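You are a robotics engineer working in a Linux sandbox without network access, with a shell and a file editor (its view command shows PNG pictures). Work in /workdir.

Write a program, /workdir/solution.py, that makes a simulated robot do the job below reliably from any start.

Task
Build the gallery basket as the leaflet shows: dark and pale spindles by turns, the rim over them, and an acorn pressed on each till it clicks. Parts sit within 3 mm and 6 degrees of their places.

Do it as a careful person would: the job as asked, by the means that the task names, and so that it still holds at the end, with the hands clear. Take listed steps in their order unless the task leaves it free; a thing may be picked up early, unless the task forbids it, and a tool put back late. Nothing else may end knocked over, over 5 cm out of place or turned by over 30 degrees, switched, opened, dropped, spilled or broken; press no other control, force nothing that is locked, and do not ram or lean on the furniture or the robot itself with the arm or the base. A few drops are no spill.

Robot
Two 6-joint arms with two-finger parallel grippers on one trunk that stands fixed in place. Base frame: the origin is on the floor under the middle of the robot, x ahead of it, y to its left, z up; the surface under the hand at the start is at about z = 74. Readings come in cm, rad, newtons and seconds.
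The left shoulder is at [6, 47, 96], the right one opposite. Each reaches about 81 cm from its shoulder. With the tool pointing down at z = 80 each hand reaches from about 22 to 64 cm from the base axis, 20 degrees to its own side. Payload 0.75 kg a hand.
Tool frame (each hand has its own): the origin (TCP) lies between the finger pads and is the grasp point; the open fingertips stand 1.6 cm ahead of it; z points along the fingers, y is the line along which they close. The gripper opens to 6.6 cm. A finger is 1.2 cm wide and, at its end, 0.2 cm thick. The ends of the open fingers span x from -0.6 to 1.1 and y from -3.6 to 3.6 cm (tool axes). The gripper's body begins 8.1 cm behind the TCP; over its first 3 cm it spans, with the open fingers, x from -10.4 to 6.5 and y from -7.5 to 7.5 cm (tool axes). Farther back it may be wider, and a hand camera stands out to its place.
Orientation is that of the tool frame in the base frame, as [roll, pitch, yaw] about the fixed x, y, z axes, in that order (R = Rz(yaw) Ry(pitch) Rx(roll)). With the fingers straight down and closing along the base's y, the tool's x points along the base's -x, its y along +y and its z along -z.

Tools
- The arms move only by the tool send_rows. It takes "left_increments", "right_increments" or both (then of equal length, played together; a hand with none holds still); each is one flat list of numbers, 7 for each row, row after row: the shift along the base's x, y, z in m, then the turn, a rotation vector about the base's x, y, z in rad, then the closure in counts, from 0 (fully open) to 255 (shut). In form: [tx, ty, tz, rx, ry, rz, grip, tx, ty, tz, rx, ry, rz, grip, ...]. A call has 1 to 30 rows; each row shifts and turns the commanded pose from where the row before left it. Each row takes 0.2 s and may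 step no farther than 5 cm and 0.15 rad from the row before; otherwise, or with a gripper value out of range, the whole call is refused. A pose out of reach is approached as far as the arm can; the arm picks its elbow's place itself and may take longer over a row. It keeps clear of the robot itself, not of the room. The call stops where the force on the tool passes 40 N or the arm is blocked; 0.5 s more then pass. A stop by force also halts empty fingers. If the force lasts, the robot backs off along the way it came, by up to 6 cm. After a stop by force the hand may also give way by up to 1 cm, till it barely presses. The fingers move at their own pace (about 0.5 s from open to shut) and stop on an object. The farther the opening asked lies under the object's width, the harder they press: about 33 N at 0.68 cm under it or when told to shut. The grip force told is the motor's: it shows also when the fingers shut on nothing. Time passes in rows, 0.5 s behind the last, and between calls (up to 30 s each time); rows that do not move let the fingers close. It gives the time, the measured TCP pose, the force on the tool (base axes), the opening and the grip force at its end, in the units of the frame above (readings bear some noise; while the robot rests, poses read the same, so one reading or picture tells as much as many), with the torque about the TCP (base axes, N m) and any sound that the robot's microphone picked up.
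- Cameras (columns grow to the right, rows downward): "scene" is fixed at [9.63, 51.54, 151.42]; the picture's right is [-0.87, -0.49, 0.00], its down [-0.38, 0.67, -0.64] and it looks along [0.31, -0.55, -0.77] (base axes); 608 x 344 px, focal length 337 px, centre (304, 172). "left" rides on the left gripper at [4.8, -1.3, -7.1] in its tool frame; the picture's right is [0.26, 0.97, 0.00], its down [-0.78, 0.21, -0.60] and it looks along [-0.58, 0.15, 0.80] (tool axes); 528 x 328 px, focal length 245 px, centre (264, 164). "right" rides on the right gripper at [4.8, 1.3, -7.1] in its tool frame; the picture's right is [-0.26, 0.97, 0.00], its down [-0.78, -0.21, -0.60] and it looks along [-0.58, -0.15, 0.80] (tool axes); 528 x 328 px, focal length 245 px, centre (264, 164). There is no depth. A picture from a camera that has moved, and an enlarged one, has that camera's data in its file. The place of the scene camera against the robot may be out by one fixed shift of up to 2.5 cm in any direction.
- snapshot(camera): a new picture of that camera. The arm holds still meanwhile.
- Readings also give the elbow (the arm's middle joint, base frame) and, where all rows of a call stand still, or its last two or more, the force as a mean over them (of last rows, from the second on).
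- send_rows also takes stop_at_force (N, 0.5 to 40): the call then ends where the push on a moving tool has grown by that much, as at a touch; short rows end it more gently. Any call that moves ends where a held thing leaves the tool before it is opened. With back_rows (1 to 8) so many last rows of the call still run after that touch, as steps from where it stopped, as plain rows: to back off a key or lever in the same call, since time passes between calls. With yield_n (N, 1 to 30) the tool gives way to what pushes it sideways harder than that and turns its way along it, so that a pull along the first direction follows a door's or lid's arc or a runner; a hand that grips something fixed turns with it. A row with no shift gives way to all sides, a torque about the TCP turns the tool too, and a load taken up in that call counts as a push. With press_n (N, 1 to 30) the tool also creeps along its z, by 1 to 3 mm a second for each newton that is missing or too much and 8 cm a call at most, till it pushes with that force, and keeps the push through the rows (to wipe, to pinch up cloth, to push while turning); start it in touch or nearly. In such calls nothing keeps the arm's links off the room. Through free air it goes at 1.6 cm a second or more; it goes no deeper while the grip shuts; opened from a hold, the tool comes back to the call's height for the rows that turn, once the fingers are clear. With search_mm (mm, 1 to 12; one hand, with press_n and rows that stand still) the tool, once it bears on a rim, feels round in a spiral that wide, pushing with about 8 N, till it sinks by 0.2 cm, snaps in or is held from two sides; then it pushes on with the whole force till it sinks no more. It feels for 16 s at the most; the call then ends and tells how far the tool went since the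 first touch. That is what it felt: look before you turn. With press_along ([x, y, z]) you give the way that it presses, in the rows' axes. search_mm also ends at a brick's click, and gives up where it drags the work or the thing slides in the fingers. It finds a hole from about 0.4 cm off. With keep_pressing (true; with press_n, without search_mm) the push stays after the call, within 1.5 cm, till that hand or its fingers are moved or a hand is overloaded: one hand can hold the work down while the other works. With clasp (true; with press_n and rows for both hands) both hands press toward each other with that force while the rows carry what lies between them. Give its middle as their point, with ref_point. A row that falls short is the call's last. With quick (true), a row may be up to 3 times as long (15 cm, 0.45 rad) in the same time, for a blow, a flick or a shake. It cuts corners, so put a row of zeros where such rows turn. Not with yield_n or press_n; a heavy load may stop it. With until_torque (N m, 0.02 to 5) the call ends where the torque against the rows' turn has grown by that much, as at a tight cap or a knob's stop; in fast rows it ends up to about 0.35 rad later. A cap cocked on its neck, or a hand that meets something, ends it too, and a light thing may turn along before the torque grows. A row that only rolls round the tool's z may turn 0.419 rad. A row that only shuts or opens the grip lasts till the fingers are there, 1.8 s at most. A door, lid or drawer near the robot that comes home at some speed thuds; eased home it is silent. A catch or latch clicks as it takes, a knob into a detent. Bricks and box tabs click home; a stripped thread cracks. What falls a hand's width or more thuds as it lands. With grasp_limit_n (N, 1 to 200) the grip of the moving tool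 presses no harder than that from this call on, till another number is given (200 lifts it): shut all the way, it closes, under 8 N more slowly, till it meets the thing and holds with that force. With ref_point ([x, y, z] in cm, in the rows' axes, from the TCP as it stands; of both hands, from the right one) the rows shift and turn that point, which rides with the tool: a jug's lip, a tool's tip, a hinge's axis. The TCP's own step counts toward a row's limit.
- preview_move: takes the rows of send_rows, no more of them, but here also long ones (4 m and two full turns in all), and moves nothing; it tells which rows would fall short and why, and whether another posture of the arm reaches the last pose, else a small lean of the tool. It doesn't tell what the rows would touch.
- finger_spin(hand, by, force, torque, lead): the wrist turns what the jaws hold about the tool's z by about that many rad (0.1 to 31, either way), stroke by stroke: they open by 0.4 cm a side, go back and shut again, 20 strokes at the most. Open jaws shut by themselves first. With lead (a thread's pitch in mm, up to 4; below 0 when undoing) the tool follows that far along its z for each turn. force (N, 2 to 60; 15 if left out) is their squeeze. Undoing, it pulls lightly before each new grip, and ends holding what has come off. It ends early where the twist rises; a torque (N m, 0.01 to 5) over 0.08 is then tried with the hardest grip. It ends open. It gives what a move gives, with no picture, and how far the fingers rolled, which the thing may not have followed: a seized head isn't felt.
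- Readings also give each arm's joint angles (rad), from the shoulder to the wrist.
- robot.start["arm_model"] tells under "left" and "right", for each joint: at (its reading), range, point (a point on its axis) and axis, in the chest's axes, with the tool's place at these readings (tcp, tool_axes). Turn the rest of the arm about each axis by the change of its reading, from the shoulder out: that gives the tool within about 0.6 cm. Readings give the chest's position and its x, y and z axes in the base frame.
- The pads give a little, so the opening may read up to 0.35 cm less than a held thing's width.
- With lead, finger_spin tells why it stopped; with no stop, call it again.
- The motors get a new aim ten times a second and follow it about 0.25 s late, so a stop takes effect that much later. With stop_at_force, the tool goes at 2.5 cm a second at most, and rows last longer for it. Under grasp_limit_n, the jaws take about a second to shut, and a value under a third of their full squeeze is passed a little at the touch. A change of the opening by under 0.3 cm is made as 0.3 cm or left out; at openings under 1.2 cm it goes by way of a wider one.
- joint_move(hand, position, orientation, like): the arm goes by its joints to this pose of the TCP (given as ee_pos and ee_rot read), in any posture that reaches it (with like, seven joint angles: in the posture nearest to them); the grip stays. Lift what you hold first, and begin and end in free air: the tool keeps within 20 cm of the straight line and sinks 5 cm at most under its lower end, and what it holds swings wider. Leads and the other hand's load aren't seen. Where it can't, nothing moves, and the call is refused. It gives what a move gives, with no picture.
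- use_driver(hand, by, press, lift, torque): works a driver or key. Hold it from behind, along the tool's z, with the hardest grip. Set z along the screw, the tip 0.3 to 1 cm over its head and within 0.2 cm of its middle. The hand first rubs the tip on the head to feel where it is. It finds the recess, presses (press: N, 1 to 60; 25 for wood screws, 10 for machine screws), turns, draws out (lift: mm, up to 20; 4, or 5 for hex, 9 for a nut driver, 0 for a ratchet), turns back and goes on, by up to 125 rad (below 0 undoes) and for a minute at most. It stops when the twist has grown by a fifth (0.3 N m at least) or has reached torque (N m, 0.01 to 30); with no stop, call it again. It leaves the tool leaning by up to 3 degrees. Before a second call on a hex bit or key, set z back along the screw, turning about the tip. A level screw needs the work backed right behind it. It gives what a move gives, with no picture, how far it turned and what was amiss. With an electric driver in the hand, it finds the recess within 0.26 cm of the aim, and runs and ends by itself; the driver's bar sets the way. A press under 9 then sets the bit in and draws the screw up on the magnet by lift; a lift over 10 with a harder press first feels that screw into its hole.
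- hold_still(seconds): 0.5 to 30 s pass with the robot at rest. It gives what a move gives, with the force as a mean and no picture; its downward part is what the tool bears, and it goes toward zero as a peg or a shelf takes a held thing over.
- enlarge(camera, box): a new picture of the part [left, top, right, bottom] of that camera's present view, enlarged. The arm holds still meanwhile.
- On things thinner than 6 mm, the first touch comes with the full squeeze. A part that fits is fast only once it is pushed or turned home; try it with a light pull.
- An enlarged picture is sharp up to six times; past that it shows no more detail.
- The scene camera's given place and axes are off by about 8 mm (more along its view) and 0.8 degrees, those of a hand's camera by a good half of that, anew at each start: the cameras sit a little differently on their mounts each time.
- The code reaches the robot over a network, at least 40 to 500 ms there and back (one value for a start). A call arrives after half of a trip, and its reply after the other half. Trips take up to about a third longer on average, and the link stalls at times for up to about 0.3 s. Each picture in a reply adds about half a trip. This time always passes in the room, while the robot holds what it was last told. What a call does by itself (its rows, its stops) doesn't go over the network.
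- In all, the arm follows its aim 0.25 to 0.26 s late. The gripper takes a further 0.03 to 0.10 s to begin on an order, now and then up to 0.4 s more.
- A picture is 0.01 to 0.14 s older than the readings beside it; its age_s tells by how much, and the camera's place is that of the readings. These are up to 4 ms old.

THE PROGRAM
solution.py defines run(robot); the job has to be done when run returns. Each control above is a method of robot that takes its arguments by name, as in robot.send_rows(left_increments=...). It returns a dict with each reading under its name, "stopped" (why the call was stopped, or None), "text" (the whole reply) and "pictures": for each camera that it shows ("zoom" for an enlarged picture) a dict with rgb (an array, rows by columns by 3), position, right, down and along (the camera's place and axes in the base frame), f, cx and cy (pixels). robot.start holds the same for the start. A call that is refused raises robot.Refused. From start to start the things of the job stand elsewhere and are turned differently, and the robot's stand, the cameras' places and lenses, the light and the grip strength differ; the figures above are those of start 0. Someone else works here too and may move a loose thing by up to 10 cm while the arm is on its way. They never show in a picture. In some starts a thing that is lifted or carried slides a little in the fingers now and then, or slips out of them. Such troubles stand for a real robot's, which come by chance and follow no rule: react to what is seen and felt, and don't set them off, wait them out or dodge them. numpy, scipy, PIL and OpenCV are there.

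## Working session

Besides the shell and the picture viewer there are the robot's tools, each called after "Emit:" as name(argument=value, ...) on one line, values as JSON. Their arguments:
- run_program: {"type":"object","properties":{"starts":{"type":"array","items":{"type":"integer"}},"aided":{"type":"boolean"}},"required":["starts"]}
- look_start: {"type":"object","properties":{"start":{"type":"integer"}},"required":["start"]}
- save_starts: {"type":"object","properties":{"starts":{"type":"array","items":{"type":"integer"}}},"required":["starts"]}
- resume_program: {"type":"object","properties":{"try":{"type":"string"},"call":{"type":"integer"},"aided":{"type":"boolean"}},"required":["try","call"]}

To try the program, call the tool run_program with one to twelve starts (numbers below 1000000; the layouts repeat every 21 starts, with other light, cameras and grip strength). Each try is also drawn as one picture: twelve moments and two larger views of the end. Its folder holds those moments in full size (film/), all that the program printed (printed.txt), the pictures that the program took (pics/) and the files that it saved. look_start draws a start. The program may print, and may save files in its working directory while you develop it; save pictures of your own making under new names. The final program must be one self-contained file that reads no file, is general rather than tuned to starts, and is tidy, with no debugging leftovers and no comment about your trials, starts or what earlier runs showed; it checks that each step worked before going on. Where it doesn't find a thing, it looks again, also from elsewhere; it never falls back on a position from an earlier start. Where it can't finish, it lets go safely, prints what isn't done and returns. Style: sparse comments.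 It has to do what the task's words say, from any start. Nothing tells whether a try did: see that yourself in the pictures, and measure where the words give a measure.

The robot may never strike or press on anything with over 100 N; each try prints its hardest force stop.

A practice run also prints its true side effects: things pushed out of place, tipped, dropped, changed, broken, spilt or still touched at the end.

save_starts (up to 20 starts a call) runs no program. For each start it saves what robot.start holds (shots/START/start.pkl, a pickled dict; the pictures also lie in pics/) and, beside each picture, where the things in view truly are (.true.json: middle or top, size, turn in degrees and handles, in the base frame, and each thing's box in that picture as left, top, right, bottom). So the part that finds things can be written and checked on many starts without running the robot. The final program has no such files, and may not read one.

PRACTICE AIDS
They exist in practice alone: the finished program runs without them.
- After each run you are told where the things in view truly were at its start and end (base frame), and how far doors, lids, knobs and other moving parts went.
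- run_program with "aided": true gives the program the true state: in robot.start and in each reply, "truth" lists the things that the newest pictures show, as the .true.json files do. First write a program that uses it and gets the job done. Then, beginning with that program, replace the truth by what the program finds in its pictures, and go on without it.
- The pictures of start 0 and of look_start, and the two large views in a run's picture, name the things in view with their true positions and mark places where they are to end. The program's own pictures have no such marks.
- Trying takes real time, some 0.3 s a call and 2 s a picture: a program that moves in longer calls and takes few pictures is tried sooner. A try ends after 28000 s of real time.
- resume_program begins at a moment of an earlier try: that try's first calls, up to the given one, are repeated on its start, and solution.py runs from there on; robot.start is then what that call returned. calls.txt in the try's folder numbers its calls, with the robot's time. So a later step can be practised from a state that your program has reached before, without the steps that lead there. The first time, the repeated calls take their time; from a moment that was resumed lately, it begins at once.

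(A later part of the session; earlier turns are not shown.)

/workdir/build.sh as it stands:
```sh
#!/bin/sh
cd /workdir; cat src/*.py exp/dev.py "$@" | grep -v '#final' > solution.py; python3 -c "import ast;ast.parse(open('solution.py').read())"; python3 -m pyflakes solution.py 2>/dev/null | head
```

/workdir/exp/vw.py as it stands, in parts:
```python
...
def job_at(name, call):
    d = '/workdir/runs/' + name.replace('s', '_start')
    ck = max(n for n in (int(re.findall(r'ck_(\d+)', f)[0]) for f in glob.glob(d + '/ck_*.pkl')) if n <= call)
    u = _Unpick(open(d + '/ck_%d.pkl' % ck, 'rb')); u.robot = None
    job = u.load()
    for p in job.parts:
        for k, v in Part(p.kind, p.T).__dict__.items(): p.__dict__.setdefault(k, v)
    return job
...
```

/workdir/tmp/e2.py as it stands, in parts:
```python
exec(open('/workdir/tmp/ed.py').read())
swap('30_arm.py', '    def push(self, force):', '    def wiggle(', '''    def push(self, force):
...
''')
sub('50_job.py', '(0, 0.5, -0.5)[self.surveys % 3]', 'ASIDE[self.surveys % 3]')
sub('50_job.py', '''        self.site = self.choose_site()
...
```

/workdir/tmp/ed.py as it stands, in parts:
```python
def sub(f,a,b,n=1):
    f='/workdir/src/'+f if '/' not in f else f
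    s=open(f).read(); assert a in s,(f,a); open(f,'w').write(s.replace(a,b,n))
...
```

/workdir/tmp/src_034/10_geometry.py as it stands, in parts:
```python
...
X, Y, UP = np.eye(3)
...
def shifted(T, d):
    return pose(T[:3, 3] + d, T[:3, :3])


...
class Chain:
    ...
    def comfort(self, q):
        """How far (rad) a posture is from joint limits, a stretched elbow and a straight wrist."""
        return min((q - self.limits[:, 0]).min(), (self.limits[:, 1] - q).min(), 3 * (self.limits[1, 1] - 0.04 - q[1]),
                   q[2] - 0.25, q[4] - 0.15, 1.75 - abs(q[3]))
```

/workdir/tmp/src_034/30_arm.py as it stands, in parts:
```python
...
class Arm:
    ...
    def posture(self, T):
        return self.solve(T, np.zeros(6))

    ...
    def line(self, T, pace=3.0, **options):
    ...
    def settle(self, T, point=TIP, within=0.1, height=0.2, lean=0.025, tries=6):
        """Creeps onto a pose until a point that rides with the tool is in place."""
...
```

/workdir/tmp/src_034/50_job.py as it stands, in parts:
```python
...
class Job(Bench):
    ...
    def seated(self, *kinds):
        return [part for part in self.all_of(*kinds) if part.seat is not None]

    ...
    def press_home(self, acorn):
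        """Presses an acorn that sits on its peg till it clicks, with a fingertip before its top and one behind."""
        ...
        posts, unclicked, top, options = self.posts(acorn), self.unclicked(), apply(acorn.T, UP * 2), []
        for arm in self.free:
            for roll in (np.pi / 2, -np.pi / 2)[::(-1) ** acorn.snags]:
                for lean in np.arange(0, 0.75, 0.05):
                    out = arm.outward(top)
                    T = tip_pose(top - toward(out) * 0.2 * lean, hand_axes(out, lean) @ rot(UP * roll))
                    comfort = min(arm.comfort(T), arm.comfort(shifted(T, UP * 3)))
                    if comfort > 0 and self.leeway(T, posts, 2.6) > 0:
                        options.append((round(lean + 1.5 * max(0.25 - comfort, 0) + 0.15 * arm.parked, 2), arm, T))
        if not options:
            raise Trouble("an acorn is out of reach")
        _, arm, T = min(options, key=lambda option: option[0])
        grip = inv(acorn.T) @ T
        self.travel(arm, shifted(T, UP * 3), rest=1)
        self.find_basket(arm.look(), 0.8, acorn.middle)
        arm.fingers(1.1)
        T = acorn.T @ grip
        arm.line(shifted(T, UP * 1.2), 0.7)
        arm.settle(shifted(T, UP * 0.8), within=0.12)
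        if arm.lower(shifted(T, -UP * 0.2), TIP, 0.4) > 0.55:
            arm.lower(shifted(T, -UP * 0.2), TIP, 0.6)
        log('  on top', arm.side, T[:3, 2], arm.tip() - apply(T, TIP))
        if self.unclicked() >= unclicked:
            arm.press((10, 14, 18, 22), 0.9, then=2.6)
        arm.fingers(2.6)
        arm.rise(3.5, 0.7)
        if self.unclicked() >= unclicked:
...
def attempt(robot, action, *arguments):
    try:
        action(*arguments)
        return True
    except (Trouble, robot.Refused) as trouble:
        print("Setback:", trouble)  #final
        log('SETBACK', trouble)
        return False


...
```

View /workdir/tmp/a.png

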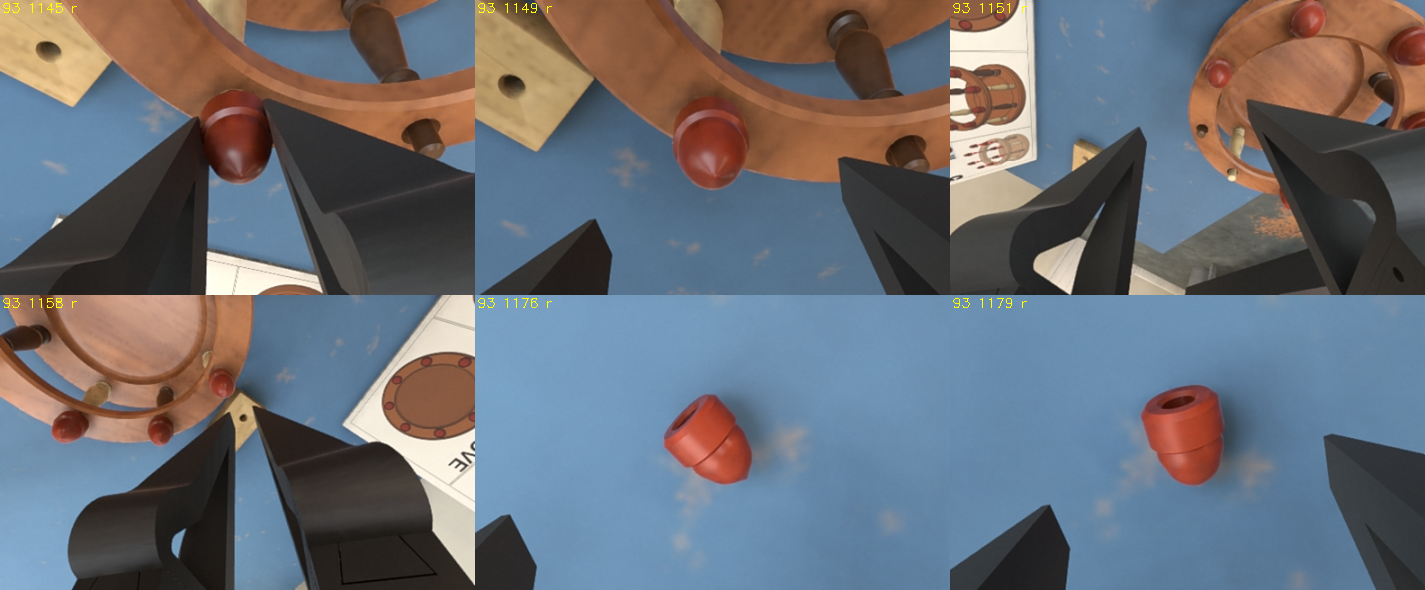

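```bash
cd /workdir; cat > tmp/e.py <<'EOF'
exec(open('/workdir/tmp/ed.py').read())
sub('50_job.py','round(lean + 1.5 * max(0.25 - comfort, 0) + 0.15 * arm.parked, 2)','round(lean + 1.5 * max(0.4 - comfort, 0) + 0.15 * arm.parked, 1)')
sub('50_job.py','''        arm.line(shifted(T, UP * 1.2), 0.7)
        arm.settle(shifted(T, UP * 0.8), within=0.12)''','''        arm.line(shifted(T, UP * 1.8), 0.7)
        arm.settle(shifted(T, UP * 0.9), within=0.12)''')
sub('50_job.py','except (Trouble, robot.Refused) as trouble:','except (Trouble, robot.Refused, np.linalg.LinAlgError) as trouble:')
EOF
python3 tmp/e.py; ./build.sh; cat > tmp/t.py <<'EOF'
exec(open('/workdir/exp/vw.py').read())
job=job_at('034s93',1400)
for a in job.seated('acorn'):
    def tr(arm,T,**k): print(a.T[:2,3],arm.side,'lean %.2f comfort %.2f'%(np.arccos(min(1,-T[2,2])),arm.comfort(shifted(T,-UP*3))),arm.posture(T)); 1/0
    job.travel=tr
    try: job.press_home(a)
    except ZeroDivisionError: pass
EOF
python3 tmp/t.py
```

```text
[35.5  -6.27] left lean 0.25 comfort 0.40 [-1.07  1.    0.68  0.01  1.19 -1.58]
[33.36 -0.73] left lean 0.00 comfort 0.43 [-1.06  0.97  0.71  0.01  1.44 -1.58]
[40.93 -8.66] left lean 0.40 comfort 0.30 [-1.02  1.1   0.52  0.01  1.09 -1.58]
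[46.46 -6.52] left lean 0.50 comfort 0.32 [-0.93  1.07  0.61  0.01  0.94 -1.58]
[48.85 -1.1 ] left lean 0.40 comfort 0.37 [-0.85  1.03  0.66  0.01  1.03 -1.58]
[35.76  4.69] left lean 0.00 comfort 0.56 [-0.96  0.83  0.97  0.01  1.32 -1.58]
[41.29  6.83] left lean 0.00 comfort 0.49 [-0.85  0.9   0.84  0.01  1.38 -1.58]
```

```bash
cd /workdir && cat build.sh && wc -l src/*.py exp/dev.py && cat src/50_job.py
```

```text
#!/bin/sh
cd /workdir; cat src/*.py exp/dev.py "$@" | grep -v '#final' > solution.py; python3 -c "import ast;ast.parse(open('solution.py').read())"; python3 -m pyflakes solution.py 2>/dev/null | head
  165 src/10_geometry.py
  371 src/20_vision.py
  314 src/30_arm.py
  129 src/35_room.py
  347 src/40_hands.py
  509 src/50_job.py
   66 exp/dev.py
 1901 total


ORDER = (("dark", 4), ("pale", 4), ("rim", 1), ("acorn", 8))
SURVEY = ((32, 42), (50, 40), (64, 24), (48, 18), (32, 18), (34, -4), (56, -2))
FAR = 68.5  # From this distance to the nearer shoulder on, few grips reach an acorn.
CLICKED = 10  # An acorn that has clicked is pressed again only after this many vain presses on the others.
PATIENCE, MOST_KNOCKS = 30, 5  # Steps without progress, and stops by force, after which the job is given up.


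class Job(Bench):
    def __init__(self, robot):
        super().__init__(robot)
        self.calibration = Calibration(self.arms)
        self.rim = self.site = None
        self.surveys = 0

    def all_of(self, *kinds):
        return [part for part in self.parts if part.kind in kinds]

    def seated(self, *kinds):
        return [part for part in self.all_of(*kinds) if part.seat is not None]

    def sight(self, view, places):
        """Uses the dish or the rim, where the picture shows them well, to calibrate the arm."""
        seen = False
        for kind in places:
            T, score = spot_round(view, kind)
            fit = fit_round(view, kind, T, 1.5, 0.05) if score > 0.3 else None
            if fit and fit.share > 0.65 and fit.count > 120:
                places[kind], seen = self.calibration.add(view, fit, places[kind]), True
        return seen

    def survey(self, places):
        """Pictures of the whole table, each time from other sides."""
        views, turn = [], ASIDE[self.surveys % 3]
        self.surveys += 1
        for arm in self.free:
            if arm.grip:
                arm.fingers(OPEN)
            for x, y in SURVEY:
                T = self.lookout(arm, np.array([x, arm.sign * y, TABLE]), 42, turn, lowest=27)
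                if T is not None:
                    self.travel(arm, T, rest=1)
                    views.append(arm.look())
                    self.sight(views[-1], places)
        return views

    def calibrate(self, places, dish):
        for arm in sorted(self.free, key=lambda arm: arm.parked):
            if arm.grip:
                arm.fingers(OPEN)
            for turn, tilt, roll, distance in ((0, -0.1, 1.5, 27), (0.7, 0.3, 0, 26), (0, 0.45, 0, 27), (-0.7, 0.3, 0, 26),
                                               (0, -0.1, -1.5, 26), (0, 0.5, -2.6, 25), (0, -0.3, 0, 24)):
                T = self.lookout(arm, dish[:3, 3] + UP * DISH_TOP, distance, turn, tilt, roll)
                if T is not None:
                    self.travel(arm, T, rest=1)
                    if not self.sight(arm.look(apply(dish, circle(DISH_R, 1, 16)), 2.5), places):
                        self.sight(arm.look(), places)
                    dish = dish if places["dish"] is None else self.calibration.where(places["dish"])

    def begin(self):
        """Calibrates the arms and maps the table."""
        for arm in self.arms:
            arm.rise(max(0, TABLE + 32 - arm.tool()[2, 3]))
        places = {"dish": None, "rim": None}
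        views = self.survey(places)
        if None in places.values():
            raise Trouble("the dish or the rim is not to be seen")
        self.calibrate(places, self.calibration.where(places["dish"]))
        for view in views:
            view.T, view.tool = view.arm.camera(view.q)[0], view.arm.tool(view.q)
            view.cast = np.median(view.arm.casts or [np.zeros(3)], 0)
        racks = [find_rack(views, "dark")]
        racks.append(find_rack(views, "pale", racks[0]))
        self.parts = [Part(kind, self.calibration.where(place)) for kind, place in places.items()]
        self.dish, self.rim = self.parts
        for kind, rack in zip(("dark", "pale"), racks):
            self.parts += [Part(kind, pose(foot + UP * (RACK_TOP - TENON))) for foot in rack]
        self.parts += [Part("acorn", on_table(*p[:2])) for p, _ in find_acorns(views)[:8]]
        self.room = Room(views, racks, self.parts)
        if len(self.all_of("acorn")) < 8:
            self.astray = "acorn"
        self.site = self.choose_site()
        log('begin', 'dish', self.dish.T[:3, 3], 'rim', self.rim.T[:3, 3], 'site', self.site, 'acorns', np.array([p.T[:2, 3] for p in self.all_of('acorn')]).round(1).tolist())

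    def search(self, kind):
        """Looks the table over for acorns or spindles that are not on the map."""
        self.astray, known, views = None, self.all_of(kind), self.survey({})
        if kind == "acorn":
            poses = [on_table(*p[:2], height=DISH_FLOOR * (gap(p, self.dish.middle) < RECESS_R)) for p, _ in find_acorns(views)]
        else:
            standing = [T for T in find_standing(views, kind) if gap(T[:3, 3], self.dish.middle) > DISH_R + 2]
            poses = [T for T in find_fallen(views, kind, 0) + standing + find_fallen(views, kind, RACK_TOP)
                     if clearances(Part(kind, T).middle, self.room.posts) > 0]
        found = [part for part in (Part(kind, T) for T in poses)
                 if all(gap(part.middle, other.middle) > 2 for other in known if other.seat is None)]
        log('search', kind, np.array([np.r_[T[:3, 3], T[:3, 2]] for T in poses]).round(1).tolist(), len(found))
        if not found:
            raise Trouble("no more %s parts are to be seen" % kind)
        self.parts += found[:dict(ORDER)[kind] - len(known)]

    def find_round(self, part):
        """Looks for the rim on top of the spindles, then over the table for the rim or the empty dish."""
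        def found(view, T, lean):
            view.dish = self.dish.middle
            fit = fit_round(view, part.kind, T, 1.5, lean)
            log('found', part.kind, between(part.T, fit.T), fit.share, fit.count)
            if fit.share > 0.45 and fit.count > 60:
                part.T, part.lost = fit.T, False
            return not part.lost

        if part is self.rim:
            T = shifted(self.place_of("rim", 0), UP * PEG / 2)
            if found(self.peer(T[:3, 3], 26, 18, ASIDE[part.snags % 3]).look(), T, 0.1):
                return
        T, score = max((spot_round(view, part.kind) for view in self.survey({})), key=lambda seen: seen[1])
        if score > 0.2:
            view = self.peer(T[:3, 3], 28, 18).look()
            if found(view, spot_round(view, part.kind)[0], 0.05):
                return
        raise Trouble("the %s is not to be seen" % part.kind)

    def recover_basket(self):
        """Looks for the half-built basket round the place where it was."""
        was = self.dish.T
        view = self.peer(self.dish.middle + UP * 5, 30, 18, ASIDE[self.dish.snags % 3]).look()
        self.dish.snags += 1
        for offset in np.vstack([circle(r, 0, max(2 * r, 1)) for r in range(0, 11, 2)]):
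            self.move_basket(shifted(was, offset))
            if self.find_basket(view, 1.5, self.dish.middle):
                self.dish.lost = False
                return
        self.move_basket(was)
        raise Trouble("the basket is not to be seen")

    def route(self, site):
        return np.linspace(self.dish.T[:3, 3], site, 12)

    def shadow(self, acorn):
        """About where the hand's body is when it takes this acorn."""
        back = min(((arm.base - acorn.middle) * (1, 1, 0) for arm in self.arms), key=np.linalg.norm)
        return acorn.middle + unit(back) * np.clip(np.linalg.norm(back) - 58, 0, 12)

    def choose_site(self):
        """A place for the dish where both hands reach all its holes, with a free way to it."""
        acorns, here = self.all_of("acorn"), self.dish.T[:3, 3]
        posts = self.posts(self.dish, *acorns)
        shadows = [self.shadow(acorn) for acorn in acorns if gap(self.shadow(acorn), acorn.middle) > 7]
        sites = [here] + [np.array([x, y, TABLE]) for x in np.arange(10.5, 24) + self.room.front for y in range(-10, 11)]

        def cost(site):
            reach = max(gap(site, self.left.base) - 2, gap(site, self.right.base))
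            way = clearances(self.route(site)[3:], posts, 15).min() - DISH_R if site is not here else 9
            edge = np.interp(site[0] - self.room.front, (10.5, 11.5, 17), (2.6, 1.65, 0))
            return max(reach, 54) + edge + 2 * (site is not here) + 0.03 * gap(site, here) + 10 * max(1.5 - way, 0) \
                + sum(max(17 - gap(site, p), 0) for p in shadows)
        return min(sites, key=cost)

    def stray(self):
        """An acorn to be moved early: it is in the dish's way, or would be hard to get at past the finished basket."""
        for acorn in sorted(self.all_of("acorn"), key=lambda acorn: acorn.snags):
            if acorn.snags < 2 and not self.seated("dark") and gap(self.route(self.site), acorn.middle).min() < DISH_R + 2.5:
                return acorn
            far = self.remoteness(acorn.middle) > FAR + 2 and gap(self.dish.middle, self.site) <= 3
            if acorn.snags < 3 and (far or gap(self.site, self.shadow(acorn)) < 16.5):
                if not acorn.snags or self.plan(acorn, lambda arm: [acorn.T], BOLD):
                    return acorn
        return None

    def spots(self, arm, part):
        """Free places on the table where this arm works well, the best first."""
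        grid = table_grid(2.0).reshape(-1, 3)
        grid = grid[(grid[:, 0] > self.room.front + 4) & (grid[:, 1] < self.room.left - 5) & (gap(grid, arm.base) < 58)]
        posts = np.vstack([self.posts(part), posts_at(self.route(self.site), DISH_R + 4, 11)])
        space = clearances(grid, posts, 9)
        score = 10 - 0.05 * abs(gap(grid, arm.base) - 40) - 0.01 * gap(grid, part.middle) + 0.15 * space \
            - 0.15 * np.maximum(self.room.front + 10 - grid[:, 0], 0) - 0.04 * np.maximum(abs(grid[:, 1]) - 30, 0)
        return [p for p, _ in peaks(score * (space > 3.5), grid, 6.0, 1.0)[:5]]

    def roomy(self, part, poses):
        return [T for T in poses if clearances(apply(T, part.hull()), self.posts(part)).min() > 2.3]

    def shift(self, part):
        """Stands an acorn on a free spot or, failing that, lays a part down so that it can be set upright."""
        def standing(arm):
            return [pose(p) for p in self.spots(arm, part)]

        def laid(arm):
            posts, righting = self.posts(part), [(grip, width) for grip, width in part.grips() if grip[2, 2] < -0.65]
            poses = [lying(p + UP * part.radius, arm.outward(p) + turn, part.length / 2)
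                     for p in self.spots(arm, part)[:3] for turn in (0, 0.6, -0.6, 1.2, -1.2)]
            return [T for T in self.roomy(part, poses)
                    if any(self.easiest(arm, T, grip, part.spins, posts, width + 2)[0] < 2.5 for grip, width in righting)]

        acorn, way = part.kind == "acorn", None
        if acorn or not part.upright:
            way = acorn and self.plan(part, standing) or not part.upright and self.plan(part, laid)
            if not way and acorn and self.remoteness(part.middle) > FAR and self.sweep(part):
                return
            way = way or self.plan(part, lambda arm: [part.T], BOLD)
        if not way:
            if part.snags > 5 and not part.round:
                self.lose(part, "the %s part is given up where it lies")
            raise Trouble("the %s part cannot be taken where it lies" % part.kind)
        arm, grip, width, goal = way
        goals = [goal] if goal is not part.T else []
        self.take(arm, part, grip, width)
        if not self.set_down(arm, goals):
            self.put_aside(arm)

    def put_aside(self, arm):
        """Sets the held part down on a free spot: upright if it is an acorn, else just as it is held."""
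        def as_held(p):
            T = pose(p, hand_axes(arm.outward(p), 0)) @ arm.hold
            lowest = T[2, 3] - TABLE + (part.profile @ (-np.hypot(*T[:2, 2]), T[2, 2])).min()
            return shifted(T, UP * max(-lowest, TIP[2] + 0.1))

        part = arm.load
        spots = [] if part.round else self.spots(arm, part)
        upright = [pose(p) for p in spots if part.kind == "acorn"]
        if not any(self.set_down(arm, goals) for goals in (upright, self.roomy(part, map(as_held, spots)), [part.T])):
            raise Trouble("there is no place to put the %s part down" % part.kind)

    def centre_dish(self):
        """Draws the dish to its site with a fingertip in its hollow."""
        arm = self.peer(self.dish.middle, 26, 14)
        self.refit(self.dish, arm.look(), 1.0)
        way, posts = unit((self.site - self.dish.T[:3, 3]) * (1, 1, 0)), self.posts(self.dish)
        ends = [on_table(*p[:2], height=DISH_FLOOR) for p in
                (self.dish.T[:3, 3] + way * (RECESS_R - 1.8), self.site + way * (RECESS_R - 1.0))]
        options = []
        for arm in self.free:
            for lean in (0, 0.2, 0.4, 0.6):
                grip = tip_pose(UP * 0.5 * lean, hand_axes(0, lean))
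                costs, poses = zip(*(self.easiest(arm, T, grip, spins(36), posts, 0) for T in ends))
                options.append((sum(costs), arm, poses))
        cost, arm, (first, last) = min(options, key=lambda option: option[0])
        if cost == np.inf:
            self.site = self.dish.T[:3, 3]
            raise Trouble("the dish cannot be drawn nearer")
        arm.fingers(0)
        self.travel(arm, shifted(first, UP * 3), rest=1)
        arm.settle(shifted(first, UP * 1.5), within=0.25, height=0.5)
        self.refit(self.dish, arm.look(), 0.8)
        floor = arm.lower(shifted(first, -UP * 0.6), TIP, 0.4) - 0.6
        log('tow', arm.side, 'floor', floor + DISH_FLOOR, first[:3, 2], last[:3, 2])
        here, count = arm.tool(), int(gap(first[:3, 3], last[:3, 3]) / 2.5) + 1
        for k in range(count):
            arm.line(nudge(here, between(here, shifted(last, UP * floor)) * (k + 1) / count), 0.6)
        arm.line(shifted(arm.tool(), UP * 4 - way * 0.5), 1.0)
        self.dish.T = on_table(*self.site[:2], heading(self.dish.T[:3, 0]))
        places = {"dish": None}
        self.calibrate(places, self.dish.T)
        if places["dish"] is None:
            self.lose(self.dish, "the %s is not to be seen")
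        self.dish.T = self.calibration.where(places["dish"])
        log('towed', self.dish.T[:3, 3], self.site)

    def place_of(self, kind, hole):
        """Where a part belongs on the dish."""
        height = DISH_TOP - TENON + {"rim": COLLAR, "acorn": COLLAR + RIM_TOP}.get(kind, 0)
        return self.dish.T @ pose(HOLES[hole] * (kind != "rim") + UP * height)

    def open_places(self, kind, arm):
        """Where a part of this kind may go next: spindles from the far side, acorns from the near side."""
        if kind == "rim":
            return [self.place_of(kind, 0)]
        holes = set(range(8)) - {part.seat for part in self.seated(kind)}
        if kind != "acorn":
            far = gap(apply(self.dish.T, HOLES), self.left.base).argmax()
            dark = min([part.seat for part in self.seated("dark")] or [far])
            holes = [hole for hole in holes if (hole - dark) % 2 == (kind == "pale")]
        return sorted((self.place_of(kind, hole) for hole in holes),
                      key=lambda T: gap(T[:3, 3], arm.base), reverse=kind != "acorn")

    def move_basket(self, T):
        change = T @ inv(self.dish.T)
        for part in [self.dish] + self.seated("dark", "pale", "rim", "acorn"):
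            part.T = change @ part.T

    def find_basket(self, view, shift, point, doubt=0.06):
        """Updates the dish and all that is built on it, if the picture tells well where the point on it is."""
        guess, view.dish = on_table(*self.dish.T[:2, 3], heading(self.dish.T[:3, 0])), self.dish.middle
        self.dish.holes = list(set(range(8)) - {part.seat for part in self.seated("dark", "pale")})
        lifted = inv(view.tool @ view.arm.hold) @ guess if view.arm.load is self.rim else None
        if self.rim.seat is None:
            shown = [(part, part.tenon) for part in [self.dish] + self.seated("dark", "pale")]
        else:
            capped = [acorn.seat for acorn in self.seated("acorn")]
            shown = [(part, 0) for part in self.seated("rim", "acorn")] + [
                (part, COLLAR + RIM_TOP) for part in self.seated("dark", "pale") if part.seat not in capped]

        def model(eye, step):
            edges = []
            for part, low in shown:
                frame = inv(self.dish.T) @ part.T
                for P, N, kind in part.edges(apply(inv(frame), eye), step, low=low):
                    P, N = apply(frame, P), N @ frame[:3, :3].T
                    seen = np.ones(len(P), bool) if lifted is None else past_rim(apply(lifted, eye), apply(lifted, P))
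                    edges.append((P[seen], N[seen], kind))
            return edges

        fit = Fit([view], model, guess, [shift, shift, 0.2, 0.01, 0.01, 0.05], shift)
        log('  basket', between(guess, fit.T), 'share %.2f n %d doubt %.3f' % (fit.share, fit.count, fit.doubt_at(point)))
        if fit.share < 0.45 or fit.count < 50 or fit.doubt_at(point) > doubt:
            return False
        self.move_basket(fit.T)
        return True

    def aim(self, arm, hole):
        """Finds the held part's place from just above it, or else from farther back."""
        goal, here, near = self.place_of(arm.load.kind, hole), arm.tool(), arm.look()
        if not self.find_basket(near, 1.0, goal[:3, 3]):
            top = self.dish.middle + UP * (2 if self.rim.seat is None else 8)
            T = self.lookout(arm, top, 24, tilt=min(np.arccos(-here[2, 2]), 0.6) - 0.3, lowest=10)
            if T is not None:
                self.travel(arm, T, rest=1)
            if not (self.find_basket(arm.look(), 1.5, goal[:3, 3], 0.08) or self.find_basket(near, 1.0, goal[:3, 3], 0.15)):
                self.lose(self.dish, "the %s is not where it was")
            self.travel(arm, shifted(here, (self.place_of(arm.load.kind, hole) - goal)[:3, 3]), rest=1)
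        return self.place_of(arm.load.kind, hole)

    def fetch(self, kind):
        """Picks up the next part of this kind, or first makes it ready for that."""
        loose = [part for part in self.all_of(kind) if part.seat is None]
        if not loose:
            return self.search(kind)
        part = min(loose, key=lambda part: (part.snags - 1.5 * part.upright, gap(part.middle, self.dish.middle)))
        part.snags += 1
        if part.lost:
            return self.find_round(part)
        if kind == "acorn" or not part.upright:
            self.examine(part)
        way = None
        for care in (1.0, BOLD) if part.upright or kind != "acorn" else ():
            way = way or self.plan(part, lambda arm: self.open_places(kind, arm), care)
        if not way:
            return self.shift(part)
        arm, grip, width, _ = way
        self.take(arm, part, grip, width)
        part.snags = 0
        if part.round:
            self.feel(arm)

    def push_on(self, arm, T, goal, clicks):
        """Pushes the held acorn onto its peg; if it slides in the fingers instead of clicking, checks that it is on."""
        if arm.clicks <= clicks:
            arm.lower(shifted(T, UP * 0.1), arm.hold[:3, 3], 0.3)
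        if arm.clicks <= clicks:
            arm.press((8, 12, 16, 20), 0.5)
        if arm.clicks <= clicks:
            self.feel(arm)
            held = inv(goal) @ arm.tool() @ arm.hold
            log('  unclicked at', held[:3, 3], held[:3, 2])
            if gap(held[:3, 3], (0, 0)) > 0.75 or held[2, 3] > 0.5 or held[2, 2] < 0.96:
                raise Trouble("an acorn is not on its peg")

    def press_home(self, acorn):
        """Presses an acorn that sits on its peg till it clicks, with a fingertip before its top and one behind."""
        acorn.snags += 1
        posts, unclicked, top, options = self.posts(acorn), self.unclicked(), apply(acorn.T, UP * 2), []
        for arm in self.free:
            for roll in (np.pi / 2, -np.pi / 2)[::(-1) ** acorn.snags]:
                for lean in np.arange(0, 0.75, 0.05):
                    out = arm.outward(top)
                    T = tip_pose(top - toward(out) * 0.2 * lean, hand_axes(out, lean) @ rot(UP * roll))
                    comfort = min(arm.comfort(T), arm.comfort(shifted(T, UP * 3)))
                    if comfort > 0 and self.leeway(T, posts, 2.6) > 0:
                        options.append((round(lean + 1.5 * max(0.4 - comfort, 0) + 0.15 * arm.parked, 1), arm, T))
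        if not options:
            raise Trouble("an acorn is out of reach")
        _, arm, T = min(options, key=lambda option: option[0])
        grip = inv(acorn.T) @ T
        self.travel(arm, shifted(T, UP * 3), rest=1)
        self.find_basket(arm.look(), 0.8, acorn.middle)
        arm.fingers(1.1)
        T = acorn.T @ grip
        arm.line(shifted(T, UP * 1.8), 0.7)
        arm.settle(shifted(T, UP * 0.9), within=0.12)
        if arm.lower(shifted(T, -UP * 0.2), TIP, 0.4) > 0.55:
            arm.lower(shifted(T, -UP * 0.2), TIP, 0.6)
        log('  on top', arm.side, T[:3, 2], arm.tip() - apply(T, TIP))
        if self.unclicked() >= unclicked:
            arm.press((10, 14, 18, 22), 0.9, then=2.6)
        arm.fingers(2.6)
        arm.rise(3.5, 0.7)
        if self.unclicked() >= unclicked:
            raise Trouble("an acorn did not click")
        acorn.snags = CLICKED

    def sink(self, arm, T, goal):
        """Lets the held spindle or rim down till it rests."""
        left = arm.lower(T, arm.hold[:3, 3])
        if left > 0.2:
            arm.wiggle(8, 0.2)
            left = arm.lower(T, arm.hold[:3, 3])
        log('  seated', left)
        if arm.load.round:
            self.feel(arm)
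            held = inv(goal) @ arm.tool() @ arm.hold
            log('  rim at', between(np.eye(4), held))
            left = apply(held, HOLES)[:, 2].max() - 0.65
        if left > 0.35:
            raise Trouble("the %s part does not go all the way down" % arm.load.kind)

    def stays(self, arm, part):
        """Tells whether a part is seen in its place."""
        fit = part.rest_fit(self.close_up(arm, part, part.T, 1.5), part.T, 0.6)
        log('  check', part.kind, between(part.T, fit.T), 'share %.2f n %d' % (fit.share, fit.count))
        return fit.share > (0.55 if part.round else 0.35) and fit.count > 20

    def fit_in(self, arm):
        """Puts the held part in its place and checks that it stays there."""
        part, clicks = arm.load, arm.clicks
        part.snags += 1
        mouth = {"rim": PEG, "acorn": PEG - RIM_TOP}.get(part.kind, TENON)
        goal = self.carry(arm, self.open_places(part.kind, arm), mouth + 2.5)
        if goal is None:
            return self.put_aside(arm)
        hole = 0 if part.round else gap(apply(self.dish.T, HOLES), goal[:3, 3]).argmin()
        T, goal = self.enter(arm, lambda: self.aim(arm, hole), mouth)
        self.push_on(arm, T, goal, clicks) if part.kind == "acorn" else self.sink(arm, T, goal)
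        clicked = arm.clicks > clicks
        part.seat, part.snags = hole, CLICKED * clicked
        self.release(arm, goal)
        arm.fingers(min(arm.width + 3.5, OPEN))
        if not (clicked or self.stays(arm, part) or any(self.stays(self.peer(part.middle, 26, 14, aside), part) for aside in ASIDE)):
            part.seat = None
            self.lose(part, "the %s part did not stay in its place")

    def missing(self):
        return {kind: count - len(self.seated(kind)) for kind, count in ORDER if len(self.seated(kind)) < count}

    def unclicked(self):
        return max(len(self.seated("acorn")) - sum(arm.clicks for arm in self.arms), 0)

    def work_left(self):
        return 2 * sum(self.missing().values()) + self.unclicked()

    def step(self):
        """Does the next piece of work."""
        if self.site is None:
            return self.begin()
        kind = next(iter(self.missing()), None)
        holder = next((arm for arm in self.arms if arm.load), None)
        loose = min(self.seated("acorn"), key=lambda acorn: acorn.snags) if self.unclicked() else None
        stray = self.stray() if self.rim.seat is None and not holder else None
        if holder and (holder.load.kind != kind or holder.load.snags > 2):
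            self.put_aside(holder)
        elif self.dish.lost:
            self.recover_basket() if self.seated("dark") else self.find_round(self.dish)
        elif holder:
            self.fit_in(holder)
        elif self.astray and self.surveys < 5:
            self.search(self.astray)
        elif stray:
            stray.snags += 1
            self.examine(stray)
            self.shift(stray)
        elif gap(self.dish.T[:3, 3], self.site) > 3 and not self.seated("dark"):
            self.centre_dish()
        elif loose and (loose.snags < 2 or not kind):
            self.press_home(loose)
        else:
            self.fetch(kind)

    def back_off(self):
        """Lifts a hand that is down among the parts."""
        for arm in self.arms:
            if arm.tip()[2] < TABLE + 14:
                arm.rise(3.5, 0.7)

    def let_go(self, arm):
        """Lets a held part down where it is, till it rests on something."""
        T = arm.tool() @ arm.hold
        arm.lower(shifted(arm.tool(), UP * (TABLE - T[2, 3])), arm.hold[:3, 3], 0.3)
        self.release(arm, arm.tool() @ arm.hold)


def attempt(robot, action, *arguments):
    try:
        action(*arguments)
        return True
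    except (Trouble, robot.Refused, np.linalg.LinAlgError) as trouble:
        print("Setback:", trouble)  #final
        log('SETBACK', trouble)
        return False


def run(robot):
    robot = Recorder(robot)  #dev
    job = Job(robot)
    job = prepare(robot, job)  #dev
    least, idle = job.work_left(), 0
    while job.work_left() and idle < PATIENCE and sum(arm.knocks for arm in job.arms) < MOST_KNOCKS:
        if not attempt(robot, job.step):
            attempt(robot, job.back_off)
        least, idle = min(least, job.work_left()), 0 if job.work_left() < least else idle + 1
        if checkpoint(job): break  #dev
    for arm in job.arms:
        for way in (job.put_aside, job.put_aside, job.let_go, job.let_go):
            if arm.load:
                attempt(robot, way, arm)
    for arm in job.arms:
        attempt(robot, job.park, arm) or attempt(robot, job.park, arm)
    for kind, count in job.missing().items():
        print("Not done: %d %s part(s) not in place" % (count, kind))
    if job.unclicked():
        print("Not done: %d acorn(s) did not click" % job.unclicked())
```

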